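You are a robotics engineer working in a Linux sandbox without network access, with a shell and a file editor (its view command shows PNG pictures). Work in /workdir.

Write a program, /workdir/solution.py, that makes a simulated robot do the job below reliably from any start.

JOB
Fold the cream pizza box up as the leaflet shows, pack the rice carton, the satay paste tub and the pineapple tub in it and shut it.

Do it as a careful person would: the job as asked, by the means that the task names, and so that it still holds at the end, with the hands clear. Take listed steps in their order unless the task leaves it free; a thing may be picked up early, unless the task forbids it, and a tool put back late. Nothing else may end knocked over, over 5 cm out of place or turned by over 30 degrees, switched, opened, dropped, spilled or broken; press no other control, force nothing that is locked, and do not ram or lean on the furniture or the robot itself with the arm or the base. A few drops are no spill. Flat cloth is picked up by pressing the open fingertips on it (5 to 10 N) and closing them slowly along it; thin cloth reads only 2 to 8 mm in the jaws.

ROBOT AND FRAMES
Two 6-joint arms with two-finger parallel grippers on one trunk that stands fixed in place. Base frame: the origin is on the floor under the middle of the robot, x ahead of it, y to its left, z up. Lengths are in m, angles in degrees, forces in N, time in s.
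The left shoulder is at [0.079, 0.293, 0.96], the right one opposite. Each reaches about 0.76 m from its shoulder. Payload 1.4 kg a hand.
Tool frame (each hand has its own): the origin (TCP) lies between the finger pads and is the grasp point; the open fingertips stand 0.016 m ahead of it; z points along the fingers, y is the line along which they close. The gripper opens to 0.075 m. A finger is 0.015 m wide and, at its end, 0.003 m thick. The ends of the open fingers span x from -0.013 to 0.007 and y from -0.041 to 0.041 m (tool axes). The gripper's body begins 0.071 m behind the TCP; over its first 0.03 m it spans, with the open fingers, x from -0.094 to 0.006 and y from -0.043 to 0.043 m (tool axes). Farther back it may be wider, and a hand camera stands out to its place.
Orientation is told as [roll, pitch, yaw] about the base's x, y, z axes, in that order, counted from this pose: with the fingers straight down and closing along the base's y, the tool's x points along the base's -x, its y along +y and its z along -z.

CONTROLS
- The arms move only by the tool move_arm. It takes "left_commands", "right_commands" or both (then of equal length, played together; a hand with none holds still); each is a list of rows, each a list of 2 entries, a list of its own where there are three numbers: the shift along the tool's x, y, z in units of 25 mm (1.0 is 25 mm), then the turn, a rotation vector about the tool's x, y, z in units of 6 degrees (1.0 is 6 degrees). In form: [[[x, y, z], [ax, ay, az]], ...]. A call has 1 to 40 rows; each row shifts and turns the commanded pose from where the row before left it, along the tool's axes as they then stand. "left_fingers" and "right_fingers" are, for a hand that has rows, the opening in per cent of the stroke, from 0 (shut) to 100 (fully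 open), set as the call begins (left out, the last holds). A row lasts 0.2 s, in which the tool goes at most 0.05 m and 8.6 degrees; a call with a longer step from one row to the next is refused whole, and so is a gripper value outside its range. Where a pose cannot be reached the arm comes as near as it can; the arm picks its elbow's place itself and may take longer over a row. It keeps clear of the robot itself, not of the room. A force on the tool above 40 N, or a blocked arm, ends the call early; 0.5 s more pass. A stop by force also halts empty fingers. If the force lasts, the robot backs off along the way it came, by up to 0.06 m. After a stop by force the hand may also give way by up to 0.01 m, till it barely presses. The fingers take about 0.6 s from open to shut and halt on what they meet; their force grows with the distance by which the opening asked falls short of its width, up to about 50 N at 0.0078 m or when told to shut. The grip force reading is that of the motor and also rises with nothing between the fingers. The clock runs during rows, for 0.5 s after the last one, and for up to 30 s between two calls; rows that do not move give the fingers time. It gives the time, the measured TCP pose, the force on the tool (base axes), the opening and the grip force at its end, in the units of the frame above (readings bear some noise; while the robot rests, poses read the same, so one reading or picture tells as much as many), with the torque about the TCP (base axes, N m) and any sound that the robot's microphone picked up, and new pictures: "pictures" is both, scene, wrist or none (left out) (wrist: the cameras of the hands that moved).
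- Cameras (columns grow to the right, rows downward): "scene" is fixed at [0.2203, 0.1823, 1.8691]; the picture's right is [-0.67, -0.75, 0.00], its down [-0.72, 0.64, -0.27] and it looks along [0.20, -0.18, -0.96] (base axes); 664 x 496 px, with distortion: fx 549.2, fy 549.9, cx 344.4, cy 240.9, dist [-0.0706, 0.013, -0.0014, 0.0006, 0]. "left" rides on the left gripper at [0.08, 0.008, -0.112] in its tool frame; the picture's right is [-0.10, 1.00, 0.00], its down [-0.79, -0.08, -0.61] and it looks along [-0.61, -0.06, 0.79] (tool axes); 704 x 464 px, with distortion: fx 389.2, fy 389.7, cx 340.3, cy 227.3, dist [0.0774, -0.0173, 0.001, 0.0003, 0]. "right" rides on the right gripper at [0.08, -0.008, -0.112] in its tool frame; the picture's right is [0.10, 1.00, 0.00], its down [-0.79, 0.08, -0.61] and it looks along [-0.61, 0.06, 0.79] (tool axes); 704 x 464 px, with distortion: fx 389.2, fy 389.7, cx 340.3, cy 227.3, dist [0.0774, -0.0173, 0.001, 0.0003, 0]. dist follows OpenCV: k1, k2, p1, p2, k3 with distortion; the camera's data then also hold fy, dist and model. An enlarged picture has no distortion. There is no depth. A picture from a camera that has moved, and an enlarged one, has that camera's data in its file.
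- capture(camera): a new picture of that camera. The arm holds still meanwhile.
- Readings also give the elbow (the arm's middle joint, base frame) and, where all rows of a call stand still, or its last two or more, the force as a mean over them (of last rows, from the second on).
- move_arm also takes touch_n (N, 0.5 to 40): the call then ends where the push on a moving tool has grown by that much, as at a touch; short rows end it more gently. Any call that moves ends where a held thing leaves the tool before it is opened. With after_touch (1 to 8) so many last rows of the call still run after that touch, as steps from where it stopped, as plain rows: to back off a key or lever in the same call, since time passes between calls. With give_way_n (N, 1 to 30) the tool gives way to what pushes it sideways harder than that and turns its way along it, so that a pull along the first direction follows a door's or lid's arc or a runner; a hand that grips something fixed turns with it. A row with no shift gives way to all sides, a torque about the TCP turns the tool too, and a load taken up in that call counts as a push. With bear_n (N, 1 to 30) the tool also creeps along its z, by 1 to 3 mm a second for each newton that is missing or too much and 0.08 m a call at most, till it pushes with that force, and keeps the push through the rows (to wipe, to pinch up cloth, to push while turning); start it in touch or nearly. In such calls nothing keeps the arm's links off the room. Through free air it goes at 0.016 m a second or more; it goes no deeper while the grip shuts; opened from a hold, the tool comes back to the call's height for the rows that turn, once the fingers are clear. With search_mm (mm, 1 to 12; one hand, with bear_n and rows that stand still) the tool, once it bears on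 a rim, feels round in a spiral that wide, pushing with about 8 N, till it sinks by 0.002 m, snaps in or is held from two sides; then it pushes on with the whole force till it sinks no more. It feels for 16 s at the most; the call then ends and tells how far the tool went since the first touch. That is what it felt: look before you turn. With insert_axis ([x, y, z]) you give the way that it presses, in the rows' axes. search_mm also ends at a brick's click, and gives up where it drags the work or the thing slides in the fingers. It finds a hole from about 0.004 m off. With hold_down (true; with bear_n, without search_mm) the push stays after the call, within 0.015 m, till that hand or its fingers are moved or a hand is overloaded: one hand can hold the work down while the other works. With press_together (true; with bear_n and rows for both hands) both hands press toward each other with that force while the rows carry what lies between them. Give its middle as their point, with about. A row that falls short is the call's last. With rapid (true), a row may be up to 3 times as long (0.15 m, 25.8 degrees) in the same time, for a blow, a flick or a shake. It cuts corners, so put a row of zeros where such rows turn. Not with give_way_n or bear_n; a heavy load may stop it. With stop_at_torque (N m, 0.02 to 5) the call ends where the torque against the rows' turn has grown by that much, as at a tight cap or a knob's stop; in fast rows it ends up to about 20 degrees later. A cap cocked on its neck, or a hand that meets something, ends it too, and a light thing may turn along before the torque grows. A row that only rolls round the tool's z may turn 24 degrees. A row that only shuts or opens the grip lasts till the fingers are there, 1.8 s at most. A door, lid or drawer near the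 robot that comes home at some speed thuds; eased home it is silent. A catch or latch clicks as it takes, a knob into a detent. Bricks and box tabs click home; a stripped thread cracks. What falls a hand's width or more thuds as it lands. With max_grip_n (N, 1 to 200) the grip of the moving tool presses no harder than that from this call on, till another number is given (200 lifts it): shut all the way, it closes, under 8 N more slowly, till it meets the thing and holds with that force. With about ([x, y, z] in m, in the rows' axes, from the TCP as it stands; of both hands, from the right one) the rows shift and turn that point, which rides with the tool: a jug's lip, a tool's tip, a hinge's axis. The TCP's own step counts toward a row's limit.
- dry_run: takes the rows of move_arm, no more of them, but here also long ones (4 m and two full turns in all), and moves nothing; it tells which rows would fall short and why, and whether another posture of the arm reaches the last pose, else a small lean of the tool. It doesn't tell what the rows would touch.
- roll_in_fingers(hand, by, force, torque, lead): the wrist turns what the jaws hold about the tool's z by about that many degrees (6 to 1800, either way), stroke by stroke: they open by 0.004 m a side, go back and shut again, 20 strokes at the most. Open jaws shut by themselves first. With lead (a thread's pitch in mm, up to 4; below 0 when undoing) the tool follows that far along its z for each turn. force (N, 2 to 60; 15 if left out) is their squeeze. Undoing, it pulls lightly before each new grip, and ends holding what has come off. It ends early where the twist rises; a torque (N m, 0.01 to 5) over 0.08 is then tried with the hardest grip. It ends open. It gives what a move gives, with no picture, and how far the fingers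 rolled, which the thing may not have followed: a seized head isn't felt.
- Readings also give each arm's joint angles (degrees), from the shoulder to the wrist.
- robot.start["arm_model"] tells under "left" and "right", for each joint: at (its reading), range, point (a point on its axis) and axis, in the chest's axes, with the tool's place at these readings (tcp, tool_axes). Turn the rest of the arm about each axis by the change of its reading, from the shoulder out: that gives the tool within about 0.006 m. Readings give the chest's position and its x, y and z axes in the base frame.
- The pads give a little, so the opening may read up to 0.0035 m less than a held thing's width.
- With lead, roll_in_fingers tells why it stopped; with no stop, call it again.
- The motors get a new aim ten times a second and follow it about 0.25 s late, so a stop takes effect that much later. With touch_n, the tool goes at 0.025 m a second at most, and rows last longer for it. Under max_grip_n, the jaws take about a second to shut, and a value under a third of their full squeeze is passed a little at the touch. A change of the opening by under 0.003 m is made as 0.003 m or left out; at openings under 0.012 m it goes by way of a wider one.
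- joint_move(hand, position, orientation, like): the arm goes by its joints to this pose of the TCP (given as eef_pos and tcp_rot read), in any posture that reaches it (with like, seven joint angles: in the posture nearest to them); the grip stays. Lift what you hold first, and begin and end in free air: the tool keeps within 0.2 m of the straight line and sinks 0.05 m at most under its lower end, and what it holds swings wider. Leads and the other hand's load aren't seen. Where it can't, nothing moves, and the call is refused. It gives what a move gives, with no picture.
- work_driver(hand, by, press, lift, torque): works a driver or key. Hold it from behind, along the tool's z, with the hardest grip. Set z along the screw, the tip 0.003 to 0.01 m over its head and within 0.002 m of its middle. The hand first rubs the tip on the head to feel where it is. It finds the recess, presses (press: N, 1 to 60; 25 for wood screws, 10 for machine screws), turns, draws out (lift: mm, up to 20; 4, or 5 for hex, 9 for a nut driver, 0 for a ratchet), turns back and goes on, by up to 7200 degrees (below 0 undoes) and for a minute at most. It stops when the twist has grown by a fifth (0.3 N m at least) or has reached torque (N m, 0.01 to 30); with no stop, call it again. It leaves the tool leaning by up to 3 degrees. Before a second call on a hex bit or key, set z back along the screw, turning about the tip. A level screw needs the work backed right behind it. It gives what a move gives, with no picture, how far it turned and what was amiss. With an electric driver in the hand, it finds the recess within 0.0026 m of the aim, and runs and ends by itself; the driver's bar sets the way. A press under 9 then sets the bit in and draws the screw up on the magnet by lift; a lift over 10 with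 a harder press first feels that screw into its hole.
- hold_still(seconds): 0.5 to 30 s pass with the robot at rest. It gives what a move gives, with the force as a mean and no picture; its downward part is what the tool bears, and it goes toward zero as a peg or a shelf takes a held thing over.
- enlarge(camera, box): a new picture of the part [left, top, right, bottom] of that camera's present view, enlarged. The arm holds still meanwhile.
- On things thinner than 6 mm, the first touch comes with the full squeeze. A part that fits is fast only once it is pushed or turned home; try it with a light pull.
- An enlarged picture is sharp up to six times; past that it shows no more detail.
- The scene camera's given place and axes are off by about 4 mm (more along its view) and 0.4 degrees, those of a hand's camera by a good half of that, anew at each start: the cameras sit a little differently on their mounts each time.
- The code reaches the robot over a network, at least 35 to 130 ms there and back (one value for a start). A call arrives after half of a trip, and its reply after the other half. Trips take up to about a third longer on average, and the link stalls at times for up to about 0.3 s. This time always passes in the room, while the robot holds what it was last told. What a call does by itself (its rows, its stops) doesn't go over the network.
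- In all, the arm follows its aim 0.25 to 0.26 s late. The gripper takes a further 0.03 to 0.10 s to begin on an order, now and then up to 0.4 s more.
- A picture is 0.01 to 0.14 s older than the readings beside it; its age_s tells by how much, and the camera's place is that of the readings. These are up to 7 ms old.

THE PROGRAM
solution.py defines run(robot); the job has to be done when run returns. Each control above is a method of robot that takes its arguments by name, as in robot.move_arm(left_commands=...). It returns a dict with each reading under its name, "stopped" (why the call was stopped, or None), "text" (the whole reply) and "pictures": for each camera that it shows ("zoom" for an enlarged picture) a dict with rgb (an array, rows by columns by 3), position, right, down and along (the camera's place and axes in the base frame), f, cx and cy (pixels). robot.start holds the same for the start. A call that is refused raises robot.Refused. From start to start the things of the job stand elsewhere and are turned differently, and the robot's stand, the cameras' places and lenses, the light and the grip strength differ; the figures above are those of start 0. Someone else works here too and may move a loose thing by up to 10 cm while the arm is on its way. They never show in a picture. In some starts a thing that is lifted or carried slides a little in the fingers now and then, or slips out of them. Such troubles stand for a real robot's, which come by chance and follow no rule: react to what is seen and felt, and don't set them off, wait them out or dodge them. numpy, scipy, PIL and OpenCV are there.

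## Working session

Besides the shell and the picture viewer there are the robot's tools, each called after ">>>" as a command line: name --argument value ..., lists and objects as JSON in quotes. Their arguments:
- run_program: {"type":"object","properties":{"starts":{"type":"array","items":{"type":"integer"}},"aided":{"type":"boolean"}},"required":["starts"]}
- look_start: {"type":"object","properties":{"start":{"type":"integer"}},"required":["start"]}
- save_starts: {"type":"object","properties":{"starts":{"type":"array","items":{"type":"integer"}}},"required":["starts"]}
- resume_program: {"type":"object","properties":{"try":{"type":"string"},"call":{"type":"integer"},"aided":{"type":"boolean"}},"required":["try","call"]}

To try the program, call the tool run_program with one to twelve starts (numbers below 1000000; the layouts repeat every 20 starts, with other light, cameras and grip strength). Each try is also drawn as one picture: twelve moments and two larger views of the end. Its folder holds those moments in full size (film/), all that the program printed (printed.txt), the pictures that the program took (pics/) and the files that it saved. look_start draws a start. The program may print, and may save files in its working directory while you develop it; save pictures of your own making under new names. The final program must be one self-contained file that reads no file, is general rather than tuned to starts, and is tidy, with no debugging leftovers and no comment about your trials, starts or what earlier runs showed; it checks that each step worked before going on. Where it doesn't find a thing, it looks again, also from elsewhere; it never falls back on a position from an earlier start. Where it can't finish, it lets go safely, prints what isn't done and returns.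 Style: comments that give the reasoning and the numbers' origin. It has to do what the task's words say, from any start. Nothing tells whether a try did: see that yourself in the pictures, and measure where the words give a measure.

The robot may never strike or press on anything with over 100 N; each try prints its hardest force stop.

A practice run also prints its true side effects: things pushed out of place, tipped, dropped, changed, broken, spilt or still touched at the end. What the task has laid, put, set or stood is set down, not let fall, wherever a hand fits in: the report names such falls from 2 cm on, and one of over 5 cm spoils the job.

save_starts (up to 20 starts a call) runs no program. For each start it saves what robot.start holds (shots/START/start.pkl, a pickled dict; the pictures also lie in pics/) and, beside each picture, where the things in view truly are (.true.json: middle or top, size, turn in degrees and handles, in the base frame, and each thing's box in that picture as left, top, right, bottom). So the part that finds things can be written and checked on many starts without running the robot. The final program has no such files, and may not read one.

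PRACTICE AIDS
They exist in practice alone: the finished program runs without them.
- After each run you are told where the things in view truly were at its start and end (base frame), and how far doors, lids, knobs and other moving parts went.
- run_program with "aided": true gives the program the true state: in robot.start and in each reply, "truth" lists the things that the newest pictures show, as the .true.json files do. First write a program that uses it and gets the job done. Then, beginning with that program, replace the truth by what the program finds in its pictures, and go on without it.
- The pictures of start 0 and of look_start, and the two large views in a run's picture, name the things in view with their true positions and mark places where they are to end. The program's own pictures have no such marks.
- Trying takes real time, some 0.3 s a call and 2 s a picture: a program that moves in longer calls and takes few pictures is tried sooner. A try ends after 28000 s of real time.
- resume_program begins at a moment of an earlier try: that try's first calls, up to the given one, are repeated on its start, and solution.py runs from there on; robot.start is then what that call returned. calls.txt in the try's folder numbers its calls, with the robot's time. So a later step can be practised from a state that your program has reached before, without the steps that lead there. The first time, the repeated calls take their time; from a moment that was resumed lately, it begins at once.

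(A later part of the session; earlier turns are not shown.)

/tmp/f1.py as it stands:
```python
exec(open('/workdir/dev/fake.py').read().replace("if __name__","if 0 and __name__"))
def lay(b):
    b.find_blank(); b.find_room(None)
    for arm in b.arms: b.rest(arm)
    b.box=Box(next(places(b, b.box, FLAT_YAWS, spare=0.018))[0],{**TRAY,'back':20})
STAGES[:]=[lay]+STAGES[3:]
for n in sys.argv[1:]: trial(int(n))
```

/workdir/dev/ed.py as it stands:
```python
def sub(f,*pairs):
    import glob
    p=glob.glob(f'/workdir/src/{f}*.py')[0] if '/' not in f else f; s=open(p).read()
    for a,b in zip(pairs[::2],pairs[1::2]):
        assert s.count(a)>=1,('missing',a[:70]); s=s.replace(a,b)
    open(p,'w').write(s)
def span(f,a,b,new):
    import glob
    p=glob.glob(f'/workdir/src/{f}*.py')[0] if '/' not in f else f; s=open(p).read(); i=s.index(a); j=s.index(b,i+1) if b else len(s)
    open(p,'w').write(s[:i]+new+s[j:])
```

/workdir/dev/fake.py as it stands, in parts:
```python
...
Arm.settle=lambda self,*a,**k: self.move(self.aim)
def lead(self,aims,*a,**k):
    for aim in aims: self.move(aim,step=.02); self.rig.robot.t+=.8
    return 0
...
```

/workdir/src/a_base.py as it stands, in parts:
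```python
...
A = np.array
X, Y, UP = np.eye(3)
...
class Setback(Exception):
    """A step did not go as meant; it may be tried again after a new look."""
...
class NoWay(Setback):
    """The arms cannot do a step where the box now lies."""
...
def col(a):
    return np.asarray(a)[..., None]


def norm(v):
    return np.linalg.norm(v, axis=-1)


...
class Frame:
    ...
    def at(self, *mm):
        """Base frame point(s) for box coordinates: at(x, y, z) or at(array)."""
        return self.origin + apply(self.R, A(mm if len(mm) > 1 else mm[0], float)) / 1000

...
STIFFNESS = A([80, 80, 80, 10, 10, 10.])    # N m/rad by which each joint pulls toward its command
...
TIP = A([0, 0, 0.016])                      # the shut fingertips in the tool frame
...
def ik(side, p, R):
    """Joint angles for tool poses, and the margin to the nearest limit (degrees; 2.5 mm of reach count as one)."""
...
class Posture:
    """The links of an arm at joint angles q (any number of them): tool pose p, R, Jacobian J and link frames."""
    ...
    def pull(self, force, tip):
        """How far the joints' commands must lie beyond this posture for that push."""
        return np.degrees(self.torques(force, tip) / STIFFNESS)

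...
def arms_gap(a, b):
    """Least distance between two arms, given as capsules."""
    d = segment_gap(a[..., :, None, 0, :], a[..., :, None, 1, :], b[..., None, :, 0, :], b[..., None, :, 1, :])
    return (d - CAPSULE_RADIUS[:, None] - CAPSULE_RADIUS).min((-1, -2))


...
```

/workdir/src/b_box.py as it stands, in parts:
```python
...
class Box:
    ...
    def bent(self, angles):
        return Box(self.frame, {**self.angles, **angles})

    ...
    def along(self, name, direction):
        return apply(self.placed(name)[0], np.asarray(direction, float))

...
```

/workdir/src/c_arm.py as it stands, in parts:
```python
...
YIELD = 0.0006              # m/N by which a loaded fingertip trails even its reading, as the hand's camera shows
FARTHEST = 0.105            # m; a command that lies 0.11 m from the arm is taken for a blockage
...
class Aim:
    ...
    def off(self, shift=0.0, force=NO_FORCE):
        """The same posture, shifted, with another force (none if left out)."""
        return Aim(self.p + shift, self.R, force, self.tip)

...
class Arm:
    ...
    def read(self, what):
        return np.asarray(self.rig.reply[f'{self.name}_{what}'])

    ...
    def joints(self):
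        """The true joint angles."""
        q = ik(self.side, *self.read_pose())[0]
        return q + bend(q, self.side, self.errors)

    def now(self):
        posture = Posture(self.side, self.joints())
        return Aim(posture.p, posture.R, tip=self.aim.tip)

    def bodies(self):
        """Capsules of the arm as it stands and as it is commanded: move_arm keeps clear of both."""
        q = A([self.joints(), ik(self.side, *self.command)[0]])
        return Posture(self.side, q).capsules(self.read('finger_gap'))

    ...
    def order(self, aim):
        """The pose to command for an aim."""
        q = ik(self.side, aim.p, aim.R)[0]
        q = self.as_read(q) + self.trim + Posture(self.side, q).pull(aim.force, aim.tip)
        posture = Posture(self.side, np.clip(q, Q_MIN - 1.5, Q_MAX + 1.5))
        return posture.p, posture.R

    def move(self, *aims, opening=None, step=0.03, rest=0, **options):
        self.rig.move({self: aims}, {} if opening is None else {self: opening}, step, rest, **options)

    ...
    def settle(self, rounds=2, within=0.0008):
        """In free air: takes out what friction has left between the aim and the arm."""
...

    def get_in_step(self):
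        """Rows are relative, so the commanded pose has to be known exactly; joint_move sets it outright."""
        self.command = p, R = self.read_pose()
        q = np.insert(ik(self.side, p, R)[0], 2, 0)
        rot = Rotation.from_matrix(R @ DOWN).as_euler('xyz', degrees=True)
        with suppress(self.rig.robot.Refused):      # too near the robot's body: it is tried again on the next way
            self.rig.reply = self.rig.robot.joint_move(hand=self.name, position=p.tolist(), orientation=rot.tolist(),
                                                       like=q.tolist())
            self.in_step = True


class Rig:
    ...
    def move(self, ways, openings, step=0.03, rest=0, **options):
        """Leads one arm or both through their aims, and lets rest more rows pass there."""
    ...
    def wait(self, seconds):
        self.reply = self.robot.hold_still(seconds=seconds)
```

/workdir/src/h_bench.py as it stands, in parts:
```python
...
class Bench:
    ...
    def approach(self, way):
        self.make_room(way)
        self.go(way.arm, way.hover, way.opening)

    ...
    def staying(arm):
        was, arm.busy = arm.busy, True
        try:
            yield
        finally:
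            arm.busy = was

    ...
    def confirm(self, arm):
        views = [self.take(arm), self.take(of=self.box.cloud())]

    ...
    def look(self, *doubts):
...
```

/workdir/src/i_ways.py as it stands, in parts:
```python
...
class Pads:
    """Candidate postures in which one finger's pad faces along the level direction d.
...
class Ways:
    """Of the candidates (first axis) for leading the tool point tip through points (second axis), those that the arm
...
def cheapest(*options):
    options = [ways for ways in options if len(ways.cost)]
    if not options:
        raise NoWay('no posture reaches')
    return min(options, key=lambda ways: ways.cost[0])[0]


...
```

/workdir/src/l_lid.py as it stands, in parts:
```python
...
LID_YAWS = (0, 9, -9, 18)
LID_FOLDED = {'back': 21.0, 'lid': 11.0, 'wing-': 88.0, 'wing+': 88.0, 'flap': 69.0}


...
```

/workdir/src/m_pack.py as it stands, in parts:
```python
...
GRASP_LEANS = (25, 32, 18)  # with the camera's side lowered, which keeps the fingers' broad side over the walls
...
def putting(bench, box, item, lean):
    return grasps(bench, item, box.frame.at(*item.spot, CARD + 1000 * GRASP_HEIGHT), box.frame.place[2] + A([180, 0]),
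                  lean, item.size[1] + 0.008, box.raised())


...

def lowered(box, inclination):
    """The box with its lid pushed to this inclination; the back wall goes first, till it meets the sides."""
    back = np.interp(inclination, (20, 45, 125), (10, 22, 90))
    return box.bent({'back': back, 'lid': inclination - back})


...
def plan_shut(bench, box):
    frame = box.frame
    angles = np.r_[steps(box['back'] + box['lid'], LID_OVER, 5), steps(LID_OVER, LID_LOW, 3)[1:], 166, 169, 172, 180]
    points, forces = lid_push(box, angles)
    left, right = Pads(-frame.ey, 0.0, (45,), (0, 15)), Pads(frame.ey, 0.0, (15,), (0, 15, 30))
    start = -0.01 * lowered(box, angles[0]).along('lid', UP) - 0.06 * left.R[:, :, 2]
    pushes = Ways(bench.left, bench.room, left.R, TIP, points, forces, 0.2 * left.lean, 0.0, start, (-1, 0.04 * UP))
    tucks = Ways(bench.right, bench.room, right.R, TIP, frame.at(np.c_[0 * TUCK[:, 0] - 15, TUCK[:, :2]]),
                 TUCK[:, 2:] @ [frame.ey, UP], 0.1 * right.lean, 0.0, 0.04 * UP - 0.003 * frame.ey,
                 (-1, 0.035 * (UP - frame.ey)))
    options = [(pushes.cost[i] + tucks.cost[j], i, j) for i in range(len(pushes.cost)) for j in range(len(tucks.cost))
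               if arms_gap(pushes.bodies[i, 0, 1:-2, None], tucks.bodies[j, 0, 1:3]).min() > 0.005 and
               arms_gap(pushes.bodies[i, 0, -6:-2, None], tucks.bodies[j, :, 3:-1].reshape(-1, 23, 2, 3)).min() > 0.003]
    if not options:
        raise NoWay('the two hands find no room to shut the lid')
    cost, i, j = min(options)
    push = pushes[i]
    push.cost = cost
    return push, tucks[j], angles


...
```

```bash
cd /workdir; dev/lg 080 | cut -c1-230; cat /tmp/o1.txt | cut -c1-420
```

```text
===== 080_start0

[592 799] raise_lid
[592 799] let_go
[592 799] take_tray (25, 0)
[602 811] carry [0.4 0.068 9. 0.]  -> 396,64,9 F90 T84 I97 B20 s-90 fe-90 be-89 s+89 fe+90 be+91  -> 396,63,9 B34
[625 858] fold_wing 1
[625 858] carry [0.4 0.08 55. 10.]  -> 397,73,56,9  -> 397,72,55,9 fl-7 w+89
[654 912] fold_wing -1
[654 912] carry [0.41 0.092 35. 20.]  -> 405,86,35,19  -> 405,85,35,19 w-89
[685 958] fold_flap
[685 958] carry [0.4 0.055 18. 0.]  -> 395,50,18  -> 395,51,18 fl68
[725 1008] let_go  -> 397,53,18 B30
[734 1020] pack rice carton
[736 1023] spot rice carton True [0.538 -0.105 143. 0.] true [0.534 -0.098 -34.129 0.] [0.749, 0.779] 0
[755 1045] spot rice carton True [0.395 0.091 17. 0.] true [0.383 0.086 17.871 0.] [0.743, 0.773] 0
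[755 1045] pack satay paste tub
[757 1048] spot satay paste tub True [0.424 -0.239 0. 0.] true [0.436 -0.241 -34.129 0.] [0.749, 0.782] 0
[775 1069] spot satay paste tub True [0.371 0.013 0. 0.] true [0.372 0.011 -2.129 0.] [0.743, 0.776] 0
[775 1069] pack pineapple tub
[778 1072] spot pineapple tub False [0.487 -0.17 -33.52 0.] true [0.529 -0.136 -37.129 0.] [0.749, 0.782] 0
[780 1073] spot pineapple tub True [0.522 -0.138 0. 0.] true [0.529 -0.136 -37.129 0.] [0.749, 0.782] 0
[798 1094] spot pineapple tub True [0.434 0.033 0. 0.] true [0.436 0.033 -18.129 0.] [0.743, 0.776] 0
[798 1094] shut  -> 399,47,16 B52 fl53 L52
[840 1150] Traceback (most recent call last):    File "solution.py", line 2658, in run
    File "solution.py", line 2530, in close
    File "solution.py", line 2475, in insist
    raise GiveUp(what)
    <run_path>.GiveUp: shutting the lid

[840 1150] END real 393 cpu 25 mem 183 true [0.399 0.047 15.871 0.] F89 T84 I95 B52 L52 fl53 s-89 fe-90 be-89 w-89 s+89 fe+90 be+89 w+88
== 6 FAIL fill GiveUp packing the rice carton sim 351 cpu 37 calls 200 pics 54
lay t=6 cpu=0;carry [380, 143, 9, 0];carry [380, 168, 35, 10];wing+ -> 57 cost 2.2 grip (25, 0);carry [380, 168, 35, 10];! folding the wing+: the tray cannot be taken there @fold_lid;carry [390, 130, 75, 10];wing+ -> 88 cost 1.9 grip (30, -45);carry [380, 130, 65, 20];wing- -> 57 cost 1.2 grip (30, -45);carry [380, 168, 45, 10];wing- -> 88 cost 2.1 grip (30, -45);carry [380, 143, 9, 0];fold_lid t=305 cpu=33;! packing
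== 9 FAIL fill GiveUp packing the rice carton sim 248 cpu 21 calls 139 pics 39
lay t=6 cpu=0;carry [380, 55, 0, 0];carry [390, 80, 55, 10];wing+ -> 88 cost 1.5 grip (25, 0);carry [380, 80, 35, 20];wing- -> 88 cost 2.7 grip (25, 0);carry [380, 68, 9, 0];fold_lid t=200 cpu=17;! packing the rice carton: the rice carton is out of reach @fill;! packing the rice carton: the rice carton is out of reach @fill;! packing the rice carton: the rice carton is out of reach @fill;! packing the rice carton: th
== 2 ok sim 299 cpu 18 calls 181 pics 33
lay t=7 cpu=0;carry [390, 30, 55, 10];wing+ -> 88 cost 1.1 grip (25, 0);carry [390, 55, 35, 10];wing- -> 88 cost 1.2 grip (25, 0);carry [390, 55, 9, 0];fold_lid t=178 cpu=14;fill t=244 cpu=1;close t=299 cpu=2
== 4 ok sim 313 cpu 20 calls 186 pics 36
lay t=8 cpu=0;carry [380, 55, 9, 0];carry [390, 55, 55, 10];wing+ -> 88 cost 1.1 grip (25, 0);carry [390, 55, 35, 10];wing- -> 88 cost 1.2 grip (25, 0);carry [390, 55, 9, 0];fold_lid t=196 cpu=17;fill t=261 cpu=1;close t=313 cpu=2
== 7 ok sim 331 cpu 24 calls 190 pics 39
lay t=7 cpu=0;carry [370, 105, 18, 0];carry [440, 143, 65, 0];wing+ -> 88 cost 1.6 grip (30, -45);carry [440, 105, 45, 10];wing- -> 88 cost 1.3 grip (30, -45);carry [390, 155, 9, 0];carry [370, 105, 18, 0];fold_lid t=220 cpu=21;fill t=282 cpu=1;close t=331 cpu=2
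== 16 FAIL fill GiveUp packing the rice carton sim 249 cpu 19 calls 136 pics 39
lay t=7 cpu=0;carry [410, 130, 0, 0];carry [420, 55, 55, 10];wing+ -> 88 cost 1.2 grip (25, 0);carry [410, 42, 35, 20];wing- -> 88 cost 1.8 grip (25, 0);carry [420, 80, 18, 0];fold_lid t=202 cpu=16;! packing the rice carton: the rice carton is out of reach @fill;! packing the rice carton: the rice carton is out of reach @fill;! packing the rice carton: the rice carton is out of reach @fill;! packing the rice carton: 
== 13 ok sim 345 cpu 19 calls 184 pics 36
lay t=7 cpu=0;carry [410, 55, 9, 0];carry [410, 42, 55, 10];wing+ -> 88 cost 1.1 grip (25, 0);carry [410, 42, 35, 10];wing- -> 88 cost 1.2 grip (25, 0);carry [410, 42, 9, 0];fold_lid t=232 cpu=16;fill t=292 cpu=1;close t=345 cpu=2
== 15 ok sim 325 cpu 17 calls 188 pics 36
lay t=6 cpu=0;carry [430, 68, 9, 0];carry [420, 42, 55, 10];wing+ -> 88 cost 1.1 grip (25, 0);carry [420, 42, 35, 20];wing- -> 88 cost 1.8 grip (25, 0);carry [430, 42, 9, 0];fold_lid t=213 cpu=14;fill t=274 cpu=1;close t=325 cpu=2
== 18 FAIL fill GiveUp packing the rice carton sim 235 cpu 18 calls 139 pics 39
lay t=6 cpu=0;carry [390, 55, 9, 0];carry [390, 30, 55, 10];wing+ -> 88 cost 1.1 grip (25, 0);carry [390, 55, 35, 10];wing- -> 88 cost 1.2 grip (25, 0);carry [390, 55, 9, 0];fold_lid t=184 cpu=14;! packing the rice carton: the rice carton is out of reach @fill;! packing the rice carton: the rice carton is out of reach @fill;! packing the rice carton: the rice carton is out of reach @fill;! packing the rice carton: th
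== 1 ok sim 316 cpu 19 calls 184 pics 36
lay t=6 cpu=0;carry [390, 105, 0, 0];carry [400, 55, 55, 10];wing+ -> 88 cost 1.1 grip (25, 0);carry [430, 55, 45, 20];wing- -> 88 cost 1.7 grip (25, 0);carry [390, 105, 0, 0];fold_lid t=202 cpu=16;fill t=265 cpu=1;close t=316 cpu=2
== 3 ok sim 334 cpu 21 calls 188 pics 36
lay t=7 cpu=0;carry [390, 80, 9, 0];carry [390, 92, 55, 10];wing+ -> 88 cost 2.1 grip (25, 0);carry [420, 105, 45, 10];wing- -> 88 cost 1.3 grip (25, 0);carry [390, 80, 9, 0];fold_lid t=218 cpu=18;fill t=283 cpu=1;close t=334 cpu=2
== 5 ok sim 312 cpu 18 calls 184 pics 36
lay t=8 cpu=0;carry [410, 42, 9, 0];carry [410, 42, 55, 10];wing+ -> 88 cost 1.1 grip (25, 0);carry [410, 42, 35, 10];wing- -> 88 cost 1.2 grip (25, 0);carry [410, 42, 9, 0];fold_lid t=190 cpu=14;fill t=260 cpu=1;close t=312 cpu=2
== 8 ok sim 349 cpu 27 calls 209 pics 42
lay t=6 cpu=0;carry [390, 105, 9, 0];carry [440, 130, 65, 0];wing+ -> 88 cost 1.6 grip (30, -45);carry [450, 118, 45, 20];wing- -> 88 cost 2.0 grip (30, -45);carry [420, 155, 9, 0];carry [390, 105, 18, 0];fold_lid t=236 cpu=24;fill t=295 cpu=1;close t=349 cpu=2
== 10 ok sim 307 cpu 18 calls 183 pics 36
lay t=8 cpu=0;carry [380, 55, 9, 0];carry [390, 30, 55, 10];wing+ -> 88 cost 1.1 grip (25, 0);carry [390, 55, 35, 10];wing- -> 88 cost 1.2 grip (25, 0);carry [390, 55, 9, 0];fold_lid t=191 cpu=15;fill t=254 cpu=1;close t=307 cpu=2
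== 11 ok sim 316 cpu 22 calls 183 pics 36
lay t=7 cpu=0;carry [390, 55, 9, 0];carry [390, 30, 55, 10];wing+ -> 88 cost 1.1 grip (25, 0);carry [390, 55, 35, 10];wing- -> 88 cost 1.2 grip (25, 0);carry [390, 55, 9, 0];fold_lid t=199 cpu=18;fill t=262 cpu=1;close t=316 cpu=2
== 12 ok sim 307 cpu 21 calls 181 pics 36
lay t=7 cpu=0;carry [380, 55, 9, 0];carry [390, 30, 55, 10];wing+ -> 88 cost 1.1 grip (25, 0);carry [390, 55, 35, 10];wing- -> 88 cost 1.2 grip (25, 0);carry [390, 55, 9, 0];fold_lid t=195 cpu=17;fill t=255 cpu=1;close t=307 cpu=2
== 14 ok sim 301 cpu 20 calls 181 pics 36
lay t=6 cpu=0;carry [380, 42, 9, 0];carry [390, 30, 55, 10];wing+ -> 88 cost 1.1 grip (25, 0);carry [390, 55, 35, 10];wing- -> 88 cost 1.2 grip (25, 0);carry [390, 55, 9, 0];fold_lid t=185 cpu=17;fill t=251 cpu=1;close t=301 cpu=2
== 17 ok sim 300 cpu 18 calls 181 pics 36
lay t=7 cpu=0;carry [390, 55, 9, 0];carry [390, 30, 55, 10];wing+ -> 88 cost 1.1 grip (25, 0);carry [390, 55, 35, 10];wing- -> 88 cost 1.2 grip (25, 0);carry [390, 55, 9, 0];fold_lid t=184 cpu=15;fill t=249 cpu=1;close t=300 cpu=2
== 19 FAIL fill GiveUp packing the rice carton sim 272 cpu 22 calls 143 pics 39
lay t=7 cpu=0;carry [390, 55, 9, 0];carry [390, 30, 55, 10];wing+ -> 88 cost 1.1 grip (25, 0);carry [390, 55, 35, 10];wing- -> 88 cost 1.2 grip (25, 0);carry [390, 55, 9, 0];fold_lid t=223 cpu=18;! packing the rice carton: the rice carton is out of reach @fill;! packing the rice carton: the rice carton is out of reach @fill;! packing the rice carton: the rice carton is out of reach @fill;! packing the rice carton: th
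```

View /workdir/runs/080_start0/film.png

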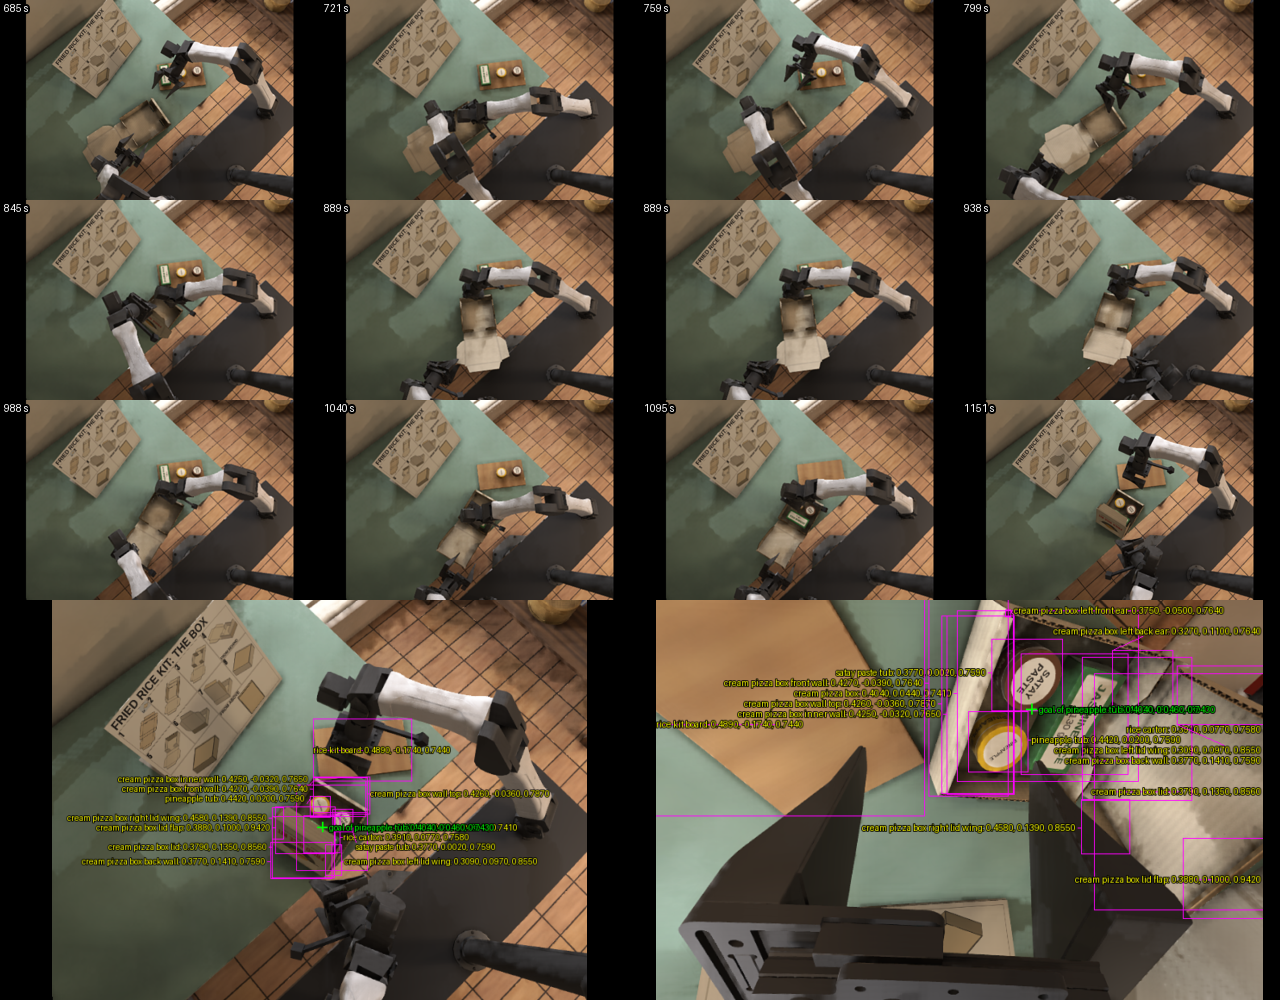

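```bash
cd /workdir; cat dev/fl; dev/mk cheat=1 from=080_start0:798 film=shut
```

```text
#!/usr/bin/env python3
# fl RUN a b : compact film log
import sys,glob,re
d=sorted(glob.glob(f'/workdir/runs/{sys.argv[1]}*'))[0]; a,b=int(sys.argv[2]),int(sys.argv[3]); last={}; lp=None; prev=''
for l in open(d+'/log.txt'):
    m=re.match(r'\[(\d+) (\d+)\]\s*\. play (.*) \[([^\]]*)\] ?(.*)',l)
    if not m or not a<=int(m.group(1))<=b: continue
    now={k:int(v) for k,v in re.findall(r'(s[-+]|fe[-+]|be[-+]|w[-+]|fl|[FTIBL])(-?\d+)',m.group(5))}; p=[float(x) for x in m.group(4).split()]
    ch={k:now.get(k,0) for k in {**last,**now} if abs(now.get(k,0)-last.get(k,0))>=2}; last.update(ch)
    mv=lp is None or max(abs(p[0]-lp[0]),abs(p[1]-lp[1]),abs(p[2]-lp[2])/1000)>.0015
    if mv: lp=p
    t=re.sub(r'\s+',' ',m.group(3).replace('.','')).replace('[ ','[').replace('-0 ','0 ').replace('aim ','').replace(' now ','>').replace(' F ','F')
    if ch or mv or len(sys.argv)>4: print(m.group(1),t,f'@{p[0]*1000:.0f},{p[1]*1000:.0f},{p[2]:.0f}' if mv else '',' '.join(f'{k}{v}' for k,v in ch.items()))
2665 lines
```

>>> resume_program --try "080_start0" --call 798 --aided true

```text
start 0: the program ran to its end; ended at 1155 s after 74 calls; force stops 0; side effects: none; picture: runs/081_start0/film.png
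truly, at the start (base frame, m): cream pizza box middle [0.525, 0.201, 0.742], turned 5.0 degrees; rice carton middle [0.539, -0.101, 0.764], turned -34.0 degrees; cream pizza box inside top [0.525, 0.203, 0.743], turned 5.0 degrees; satay paste tub middle [0.441, -0.244, 0.765], turned -34.0 degrees; pineapple tub middle [0.489, -0.174, 0.765], turned -34.0 degrees; cream pizza box left side middle [0.422, 0.191, 0.742], turned to -0.0 degrees (shut 90.0, open 0.0); cream pizza box left front ear middle [0.432, 0.08, 0.742], turned to 0.0 degrees (shut 90.0, open 0.0); cream pizza box left back ear middle [0.412, 0.3, 0.742], turned to -0.0 degrees (shut 90.0, open 0.0); cream pizza box front wall middle [0.535, 0.092, 0.742], turned to -0.0 degrees (shut 90.0, open 0.0); cream pizza box back wall middle [0.515, 0.31, 0.742], turned to -0.0 degrees (shut 90.0, open 0.0); cream pizza box wall top middle [0.538, 0.066, 0.742], turned to 0.0 degrees (shut 90.0, open 0.0); cream pizza box left lid wing middle [0.411, 0.408, 0.741], turned to 0.0 degrees (shut 90.0, open 0.0); cream pizza box inner wall middle [0.54, 0.041, 0.742], turned to 0.0 degrees (shut 90.0, open 0.0); cream pizza box lid middle [0.506, 0.413, 0.741], turned to 0.0 degrees (shut 90.0, open 0.0); cream pizza box right side middle [0.629, 0.211, 0.742], turned to -0.0 degrees (shut 90.0, open 0.0); cream pizza box right front ear middle [0.639, 0.099, 0.742], turned to 0.0 degrees (shut 90.0, open 0.0)
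truly, at the end (base frame, m): cream pizza box middle [0.405, 0.045, 0.741], turned 15.0 degrees; rice carton middle [0.392, 0.077, 0.758], turned 15.0 degrees; cream pizza box inside top [0.404, 0.046, 0.743], turned 15.0 degrees; satay paste tub middle [0.377, 0.002, 0.759], turned -5.0 degrees; pineapple tub middle [0.443, 0.019, 0.759], turned -22.0 degrees; cream pizza box left lid wing middle [0.31, 0.097, 0.855], turned to 88.3 degrees (shut 90.0, open 0.0); cream pizza box lid middle [0.38, 0.134, 0.856], turned to 52.0 degrees (shut 90.0, open 0.0); cream pizza box lid flap middle [0.39, 0.098, 0.942], turned to 53.4 degrees (shut 90.0, open 0.0); cream pizza box wall top middle [0.426, -0.036, 0.787], turned to 83.6 degrees (shut 90.0, open 0.0); cream pizza box front wall middle [0.427, -0.039, 0.764], turned to 89.4 degrees (shut 90.0, open 0.0); cream pizza box left front ear middle [0.375, -0.05, 0.764], turned to 89.6 degrees (shut 90.0, open 0.0); cream pizza box inner wall middle [0.425, -0.032, 0.765], turned to 95.4 degrees (shut 90.0, open 0.0); cream pizza box left back ear middle [0.328, 0.11, 0.764], turned to 89.0 degrees (shut 90.0, open 0.0); cream pizza box back wall middle [0.378, 0.141, 0.76], turned to 52.7 degrees (shut 90.0, open 0.0); rice kit board middle [0.489, -0.174, 0.744], turned -34.0 degrees; cream pizza box right lid wing middle [0.459, 0.138, 0.855], turned to 88.4 degrees (shut 90.0, open 0.0)
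truly, parts that move: cream pizza box left side turns from 90 (shut) to 0 (open) degrees: -0 at the start, -0 to 89.6 on the way, 89.3 at the end; cream pizza box left front ear turns from 90 (shut) to 0 (open) degrees: 0 at the start, 0 to 89.8 on the way, 89.6 at the end; cream pizza box left back ear turns from 90 (shut) to 0 (open) degrees: -0 at the start, -0 to 89.2 on the way, 89 at the end; cream pizza box front wall turns from 90 (shut) to 0 (open) degrees: -0 at the start, -0 to 90.3 on the way, 89.4 at the end; cream pizza box back wall turns from 90 (shut) to 0 (open) degrees: -0 at the start, -0 to 90.6 on the way, 52.7 at the end; cream pizza box wall top turns from 90 (shut) to 0 (open) degrees: 0 at the start, 0 to 84.1 on the way, 83.6 at the end; cream pizza box left lid wing turns from 90 (shut) to 0 (open) degrees: 0 at the start, 0 to 163.3 on the way, 88.3 at the end; cream pizza box inner wall turns from 90 (shut) to 0 (open) degrees: 0 at the start, 0 to 97.1 on the way, 95.4 at the end
```

```bash
cd /workdir; dev/fl 081 798 900 all; ls runs/081_start0/pics | tail -42 | tr '\n' ' '; cat dev/e31.py | head -60
```

```text
800 r [33 -30 89]>[33 -31 86]F[1 1 -0] @398,53,18 F89 T84 I95 B30 fl68 s-89 fe-90 be-89 w-89 s+89 fe+90 be+91 w+89
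802 r [-16 -95 80]>[-16 -94 81]F[3 1 0]  
804 r [-16 -95 70]>[-16 -94 74]F[-2 0 1]  
808 r [-16 -96 30]>[-16 -95 34]F[-3 -1 0]  
812 r [-16 -92 30]>[-15 -93 30]F[-1 0 0]  
814 l [24 315 109]>[25 314 111]F[-1 -1 1]  
816 l [24 273 67]>[27 275 68]F[-1 1 0]  
819 l [24 144 154]>[22 142 153]F[2 1 -1]  L4
821 l [24 36 116]>[19 39 111]F[0 2 1] @399,47,16 B91 L37
823 r [-11 -106 60]>[-13 -107 55]F[-4 -1 -0]  
827 l [25 19 96]>[20 21 91]F[-1 1 1]  L57
829 l [25 9 76]>[19 11 71]F[-1 0 2]  L74
831 r [-12 -90 60]>[-10 -90 65]F[-1 -1 -1]  
833 l [25 8 75]>[19 10 68]F[0 1 1]  L77
835 r [-12 -80 57]>[-10 -79 63]F[1 0 1]  B87 fl73 L81
837 r [-12 -80 57]>[-10 -79 62]F[0 -2 3]  fl71 be+89
839 r [-12 -80 57]>[-10 -79 62]F[-1 -2 2]  
841 r [-13 -70 54]>[-10 -76 62]F[0 -6 7]  
843 r [-13 -70 54]>[-10 -76 61]F[-2 -7 10]  
845 r [-13 -70 54]>[-10 -76 61]F[0 -6 8]  
847 r [-13 -63 52]>[-11 -75 62]F[-2 -8 8]  
849 r [-13 -64 52]>[-11 -75 61]F[0 -11 12] @399,49,16 
851 r [-12 -64 52]>[-9 -75 61]F[0 -10 12]  
853 l [24 6 72]>[18 8 67]F[-1 4 5]  
855 l [24 5 67]>[19 8 66]F[-1 6 7]  
857 l [24 4 62]>[19 8 66]F[-2 8 11]  
859 r [-10 -116 89]>[-10 -115 88]F[0 0 -1]  B89 fl60 L84
861 l [24 4 50]>[20 4 55]F[-1 1 6] @400,47,15 B91 fl38 L86
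863 l [24 4 90]>[19 6 85]F[-3 0 0]  B85 fl53 L74
865 r [-32 -147 170]>[-31 -147 167]F[0 1 -0]  
868 l [19 6 115]>[18 7 112]F[0 0 -0]  B82 L63
870 l [-92 163 173]>[-90 162 172]F[0 -2 -1]  B53 L52
def run(robot):
    b=resumed(robot); F,st=look(b)
    shut(b,F,{'back':21.2,'lid':11}); look(b); b.zoom(F.P(0,0,0),.15,'zend')
```

```bash
cd /workdir; python3 - <<'E'
exec(open('/workdir/dev/ed.py').read())
span('c_','    def lead(self','    def get_in_step','''    def catch_up(self, most):
        """Advances the next command by what the tip lacks to its aim, as long as the push stays under most (N).
        Returns what it lacks."""
        aim = self.aim
        q = ik(self.side, aim.p, aim.R)[0]
        posture, trim = Posture(self.side, q), self.trim + 0.7 * (q - self.joints())
        torques = STIFFNESS * np.radians(trim + posture.pull(aim.force, aim.tip))
        if norm(np.linalg.solve(posture.J.T, torques)[:3]) < max(most, norm(aim.force) + 3):
            self.trim = trim
        return norm(self.now().point - aim.point)

    def lead(self, aims, within=0.003, tries=3, most=14.0):
        """Through aims against a resistance that is only roughly known. Returns what the tip lacks at the last."""
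        resting = self.trim
        for aim in aims:
            aim = aim.off(aim.force * YIELD, aim.force)
            for _ in range(tries):
                while norm(self.order(aim)[0] - self.read('eef_pos')) > FARTHEST and norm(self.trim) > 0.5:
                    self.trim = 0.9 * self.trim
                self.push(aim, step=0.02)
                lack = self.catch_up(most)
                if lack < within:
                    break
        self.trim = resting
        return lack

''')
span('m_','def lowered(',None,'''# The lid's inclination and the flap's angle while the flap is tucked in: it is pushed past upright while its edge is
# still 20 mm above the front wall, and then goes down behind that wall with the fingertip.
TUCK = A([(158, 80), (158, 93), (158, 104), (161, 110), (164, 110), (167, 108), (170, 103)], float)
STOP = -91      # y (mm) of shut fingertips that touch the front wall from outside


def lowering(box):
    """Rows of the back wall's and the lid's angle, how far from the lid's hinge it is pushed (mm) and how hard (N).
    The back wall has to be upright before the wings come down, or they jam on the back ears. A fresh lid's crease is
    stiff enough for that; one that has been bent before is first pushed close to its hinge."""
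    back, lid = box['back'], box['lid']
    if lid < 22:
        keys = [(back, lid, 151, 0.3), (max(back, 80), lid + 9, 105, 1.5), (90, lid + 20, 90, 2)]
    else:
        keys = [(back, lid, 14, 0.5), (90, min(lid + 4, 58), 14, 5)]
    keys = A(keys + [(90, TUCK[0, 0] - 90, 90, 2)], float)
    rows = [np.linspace(a, b, int(max(abs(b - a)[:2].sum() / 5, abs(b - a)[2] / 12)) + 1, endpoint=False)
            for a, b in zip(keys, keys[1:])]
    return np.vstack(rows + [(90, inclination - 90, 90, 2) for inclination in [*TUCK[:, 0], 174, 181]])


def plan_shut(bench, box):
    """The left fingertips push the lid. The right ones stop the box from sliding, and then tuck the flap in."""
    frame, (back, lid, lever, force) = box.frame, lowering(box).T
    lowered = box.bent({'back': back, 'lid': lid})
    flank = (163 - lever) * np.tan(np.radians(np.maximum(0, 63 - back - lid)))      # meets a low lid's edge first
    points, inward = lowered.at('lid', np.c_[25 + 0 * lever, 131.5 + lever, -2 - flank]), lowered.along('lid', UP)
    left = Pads(-frame.ey, 0.0, (45,), (0, 15))
    pushes = Ways(bench.left, bench.room, left.R, TIP, points, inward * col(force), 0.2 * left.lean, 0.0,
                  -0.01 * inward[0] - 0.06 * left.R[:, :, 2], (-1, 0.04 * UP))
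    tucked = box.bent({'back': 90, 'lid': TUCK[:, 0] - 90, 'flap': TUCK[:, 1]})
    points = np.vstack([frame.at([(-15, STOP, 28), (-15, -112, 55), (-15, -108, 98)]), tucked.at('flap', (-15, 318.5, -3))])
    forces = np.vstack([np.zeros((3, 3)), tucked.along('flap', UP) * col(0.1 * (TUCK[:, 1] - 68))])
    right = Pads(frame.ey, 0.0, (30,), (0, 15, 30))
    tucks = Ways(bench.right, bench.room, right.R, TIP, points, forces, 0.1 * right.lean, 0.0,
                 0.04 * UP - 0.008 * frame.ey, (-1, 0.03 * (UP - frame.ey)))
    options = [(pushes.cost[i] + tucks.cost[j], i, j) for i in range(len(pushes.cost)) for j in range(len(tucks.cost))
               if min(arms_gap(pushes.bodies[i, :, first, None], tucks.bodies[j, :, second]).min() for first, second in
                      ((slice(None), slice(1, 2)), (slice(-len(TUCK) - 3, -3), slice(2, None)))) > 0.005]
    if not options:
        raise NoWay('the two hands find no room to shut the lid')
    cost, i, j = min(options)
    push = pushes[i]
    push.cost = cost
    return push, tucks[j]


def plan_end(bench, box, _):
    """The plan for shutting, for a place where the box can also be packed."""
    push, _ = plan_shut(bench, box)
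    push.cost += max(cheapest(*(putting(bench, box, item, lean) for lean in GRASP_LEANS[:2])).cost
                     for item in bench.room.items)
    return push,


def shut(bench):
    push, tuck = plan_shut(bench, bench.box)
    left, right, ey, first = bench.left, bench.right, bench.box.frame.ey, len(push.aims) - len(TUCK) - 2
    stop = tuck.aims[0]
    bench.approach(tuck)
    bench.confirm(right)
    right.move(stop.off(-0.006 * ey))
    right.settle()
    right.move(stop.off(force=0.5 * ey), step=0.005)
    with bench.staying(right):
        bench.approach(push)
    left.move(push.hover.back(-0.06))
    left.settle(1)
    for k in range(0, first, 4):
        aims = push.aims[k:min(k + 4, first)]
        bench.rig.move({left: aims, right: [stop.off(force=ey * max(0.5, -0.7 * aims[-1].force @ ey))]}, {}, 0.012)
        if left.catch_up(5) > 0.025:
            raise Setback('the lid jams')
    right.move(stop.off(force=1.5 * ey))
    slid = ey * np.clip((right.now().point - stop.point) @ ey, -0.012, 0.004)
    right.trim = np.zeros(6)
    right.move(*[aim.off(slid) for aim in tuck.aims[1:3]], step=0.015)
    for on_lid, on_flap in zip(push.aims[first:], [tuck.aims[2]] + tuck.aims[3:]):
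        pass
''')
span('m_','''    for on_lid, on_flap in zip(''',None,'''    for on_lid, on_flap in zip(push.aims[first:first + 1] + push.aims[first:], tuck.aims[2:]):
        aims = {left: [on_lid.off(slid, on_lid.force - 0.4 * ey * (on_flap.force @ ey))],
                right: [on_flap.off(slid + YIELD * on_flap.force, on_flap.force)]}
        for _ in range(3):
            bench.rig.move(aims, {}, 0.01)
            if max(left.catch_up(12), right.catch_up(11)) < 0.003:
                break
    left.lead([push.aims[-2].off(slid, left.aim.force)], tries=2, most=12)
    left.trim = right.trim = np.zeros(6)
    bench.rig.move({left: [push.aims[-2].off(slid, -4 * UP)], right: [right.now().off(-0.01 * ey), tuck.exit]}, {}, 0.01)
    left.lead([push.aims[-1].off(slid, -4 * UP - ey)], 0.0015, most=9)
    bench.rig.wait(3)
    left.move(push.aims[-1].off(slid), push.exit, step=0.008)
    bench.box = bench.box.bent({'flap': 90.0})
    bench.look({'back': (10, 89, 92), 'lid': (0, 90, 97)})
''')
sub('l_',"LID_FOLDED = {'back': 21.0, 'lid': 11.0, 'wing-': 88.0, 'wing+': 88.0, 'flap': 69.0}\n","")
sub('m_','''    options = [(pushes.cost[i] + tucks.cost[j], i, j) for i in range(len(pushes.cost)) for j in range(len(tucks.cost))
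               if min(arms_gap(pushes.bodies[i, :, first, None], tucks.bodies[j, :, second]).min() for first, second in
                      ((slice(None), slice(1, 2)), (slice(-len(TUCK) - 3, -3), slice(2, None)))) > 0.005]
''','''    options = [(pushes.cost[i] + tucks.cost[j], i, j) for i, push in enumerate(pushes.bodies)
               for j, tuck in enumerate(tucks.bodies) if arms_gap(push, tuck[:, 1:2]).min() > 0.005 and
               arms_gap(push[:, -len(TUCK) - 3:-3], tuck[:, 4:-1]).min() > 0.005]
''')
E
timeout 560 python3 /tmp/f1.py 0 2>&1 | tail -12 | cut -c1-900;  dev/mk cheat=1 from=080_start0:798 film=shut
```

```text
== 0 ok sim 331 cpu 13 calls 195 pics 36
lay t=6 cpu=0;carry [410, 68, 9, 0];carry [410, 42, 55, 10];wing+ -> 88 cost 1.1 grip (25, 0);carry [410, 42, 35, 10];wing- -> 88 cost 1.2 grip (25, 0);carry [410, 68, 9, 0];fold_lid t=213 cpu=11;fill t=274 cpu=1;close t=331 cpu=1
2670 lines
```

>>> resume_program --try "080_start0" --call 798 --aided true

```text
start 0: the program ran to its end; ended at 1161 s after 92 calls; force stops 0; side effects: none; picture: runs/082_start0/film.png
truly, at the start (base frame, m): cream pizza box middle [0.525, 0.201, 0.742], turned 5.0 degrees; rice carton middle [0.539, -0.101, 0.764], turned -34.0 degrees; cream pizza box inside top [0.525, 0.203, 0.743], turned 5.0 degrees; satay paste tub middle [0.441, -0.244, 0.765], turned -34.0 degrees; pineapple tub middle [0.489, -0.174, 0.765], turned -34.0 degrees; cream pizza box left side middle [0.422, 0.191, 0.742], turned to -0.0 degrees (shut 90.0, open 0.0); cream pizza box left front ear middle [0.432, 0.08, 0.742], turned to 0.0 degrees (shut 90.0, open 0.0); cream pizza box left back ear middle [0.412, 0.3, 0.742], turned to -0.0 degrees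 (shut 90.0, open 0.0); cream pizza box front wall middle [0.535, 0.092, 0.742], turned to -0.0 degrees (shut 90.0, open 0.0); cream pizza box back wall middle [0.515, 0.31, 0.742], turned to -0.0 degrees (shut 90.0, open 0.0); cream pizza box wall top middle [0.538, 0.066, 0.742], turned to 0.0 degrees (shut 90.0, open 0.0); cream pizza box left lid wing middle [0.411, 0.408, 0.741], turned to 0.0 degrees (shut 90.0, open 0.0); cream pizza box inner wall middle [0.54, 0.041, 0.742], turned to 0.0 degrees (shut 90.0, open 0.0); cream pizza box lid middle [0.506, 0.413, 0.741], turned to 0.0 degrees (shut 90.0, open 0.0); cream pizza box right side middle [0.629, 0.211, 0.742], turned to -0.0 degrees (shut 90.0, open 0.0); cream pizza box right front ear middle [0.639, 0.099, 0.742], turned to 0.0 degrees (shut 90.0, open 0.0)
truly, at the end (base frame, m): cream pizza box middle [0.405, 0.051, 0.741], turned 16.0 degrees; rice carton middle [0.391, 0.085, 0.758], turned 16.0 degrees; cream pizza box inside top [0.404, 0.053, 0.743], turned 16.0 degrees; satay paste tub middle [0.379, 0.009, 0.759], turned -3.0 degrees; pineapple tub middle [0.444, 0.029, 0.759], turned -20.0 degrees; cream pizza box left lid wing middle [0.305, 0.117, 0.858], turned to 88.4 degrees (shut 90.0, open 0.0); cream pizza box wall top middle [0.428, -0.029, 0.787], turned to 83.9 degrees (shut 90.0, open 0.0); cream pizza box front wall middle [0.429, -0.032, 0.764], turned to 89.4 degrees (shut 90.0, open 0.0); cream pizza box left front ear middle [0.377, -0.044, 0.764], turned to 89.6 degrees (shut 90.0, open 0.0); cream pizza box inner wall middle [0.427, -0.026, 0.765], turned to 95.2 degrees (shut 90.0, open 0.0); cream pizza box left side middle [0.326, 0.028, 0.764], turned to 89.3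 degrees (shut 90.0, open 0.0); rice kit board middle [0.489, -0.174, 0.744], turned -34.0 degrees; cream pizza box left back ear middle [0.327, 0.115, 0.764], turned to 89.1 degrees (shut 90.0, open 0.0); cream pizza box lid middle [0.374, 0.155, 0.857], turned to 45.6 degrees (shut 90.0, open 0.0); cream pizza box lid flap middle [0.381, 0.132, 0.944], turned to 67.1 degrees (shut 90.0, open 0.0); cream pizza box back wall middle [0.376, 0.148, 0.759], turned to 49.5 degrees (shut 90.0, open 0.0)
truly, parts that move: cream pizza box left side turns from 90 (shut) to 0 (open) degrees: -0 at the start, -0 to 89.4 on the way, 89.3 at the end; cream pizza box left front ear turns from 90 (shut) to 0 (open) degrees: 0 at the start, 0 to 89.6 on the way, 89.6 at the end; cream pizza box left back ear turns from 90 (shut) to 0 (open) degrees: -0 at the start, -0 to 89.1 on the way, 89.1 at the end; cream pizza box front wall turns from 90 (shut) to 0 (open) degrees: -0 at the start, -0 to 89.4 on the way, 89.4 at the end; cream pizza box back wall turns from 90 (shut) to 0 (open) degrees: -0 at the start, -0 to 90.6 on the way, 49.5 at the end; cream pizza box wall top turns from 90 (shut) to 0 (open) degrees: 0 at the start, 0 to 83.9 on the way, 83.9 at the end; cream pizza box left lid wing turns from 90 (shut) to 0 (open) degrees: 0 at the start, 0 to 88.8 on the way, 88.4 at the end; cream pizza box inner wall turns from 90 (shut) to 0 (open) degrees: 0 at the start, 0 to 95.4 on the way, 95.2 at the end
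```

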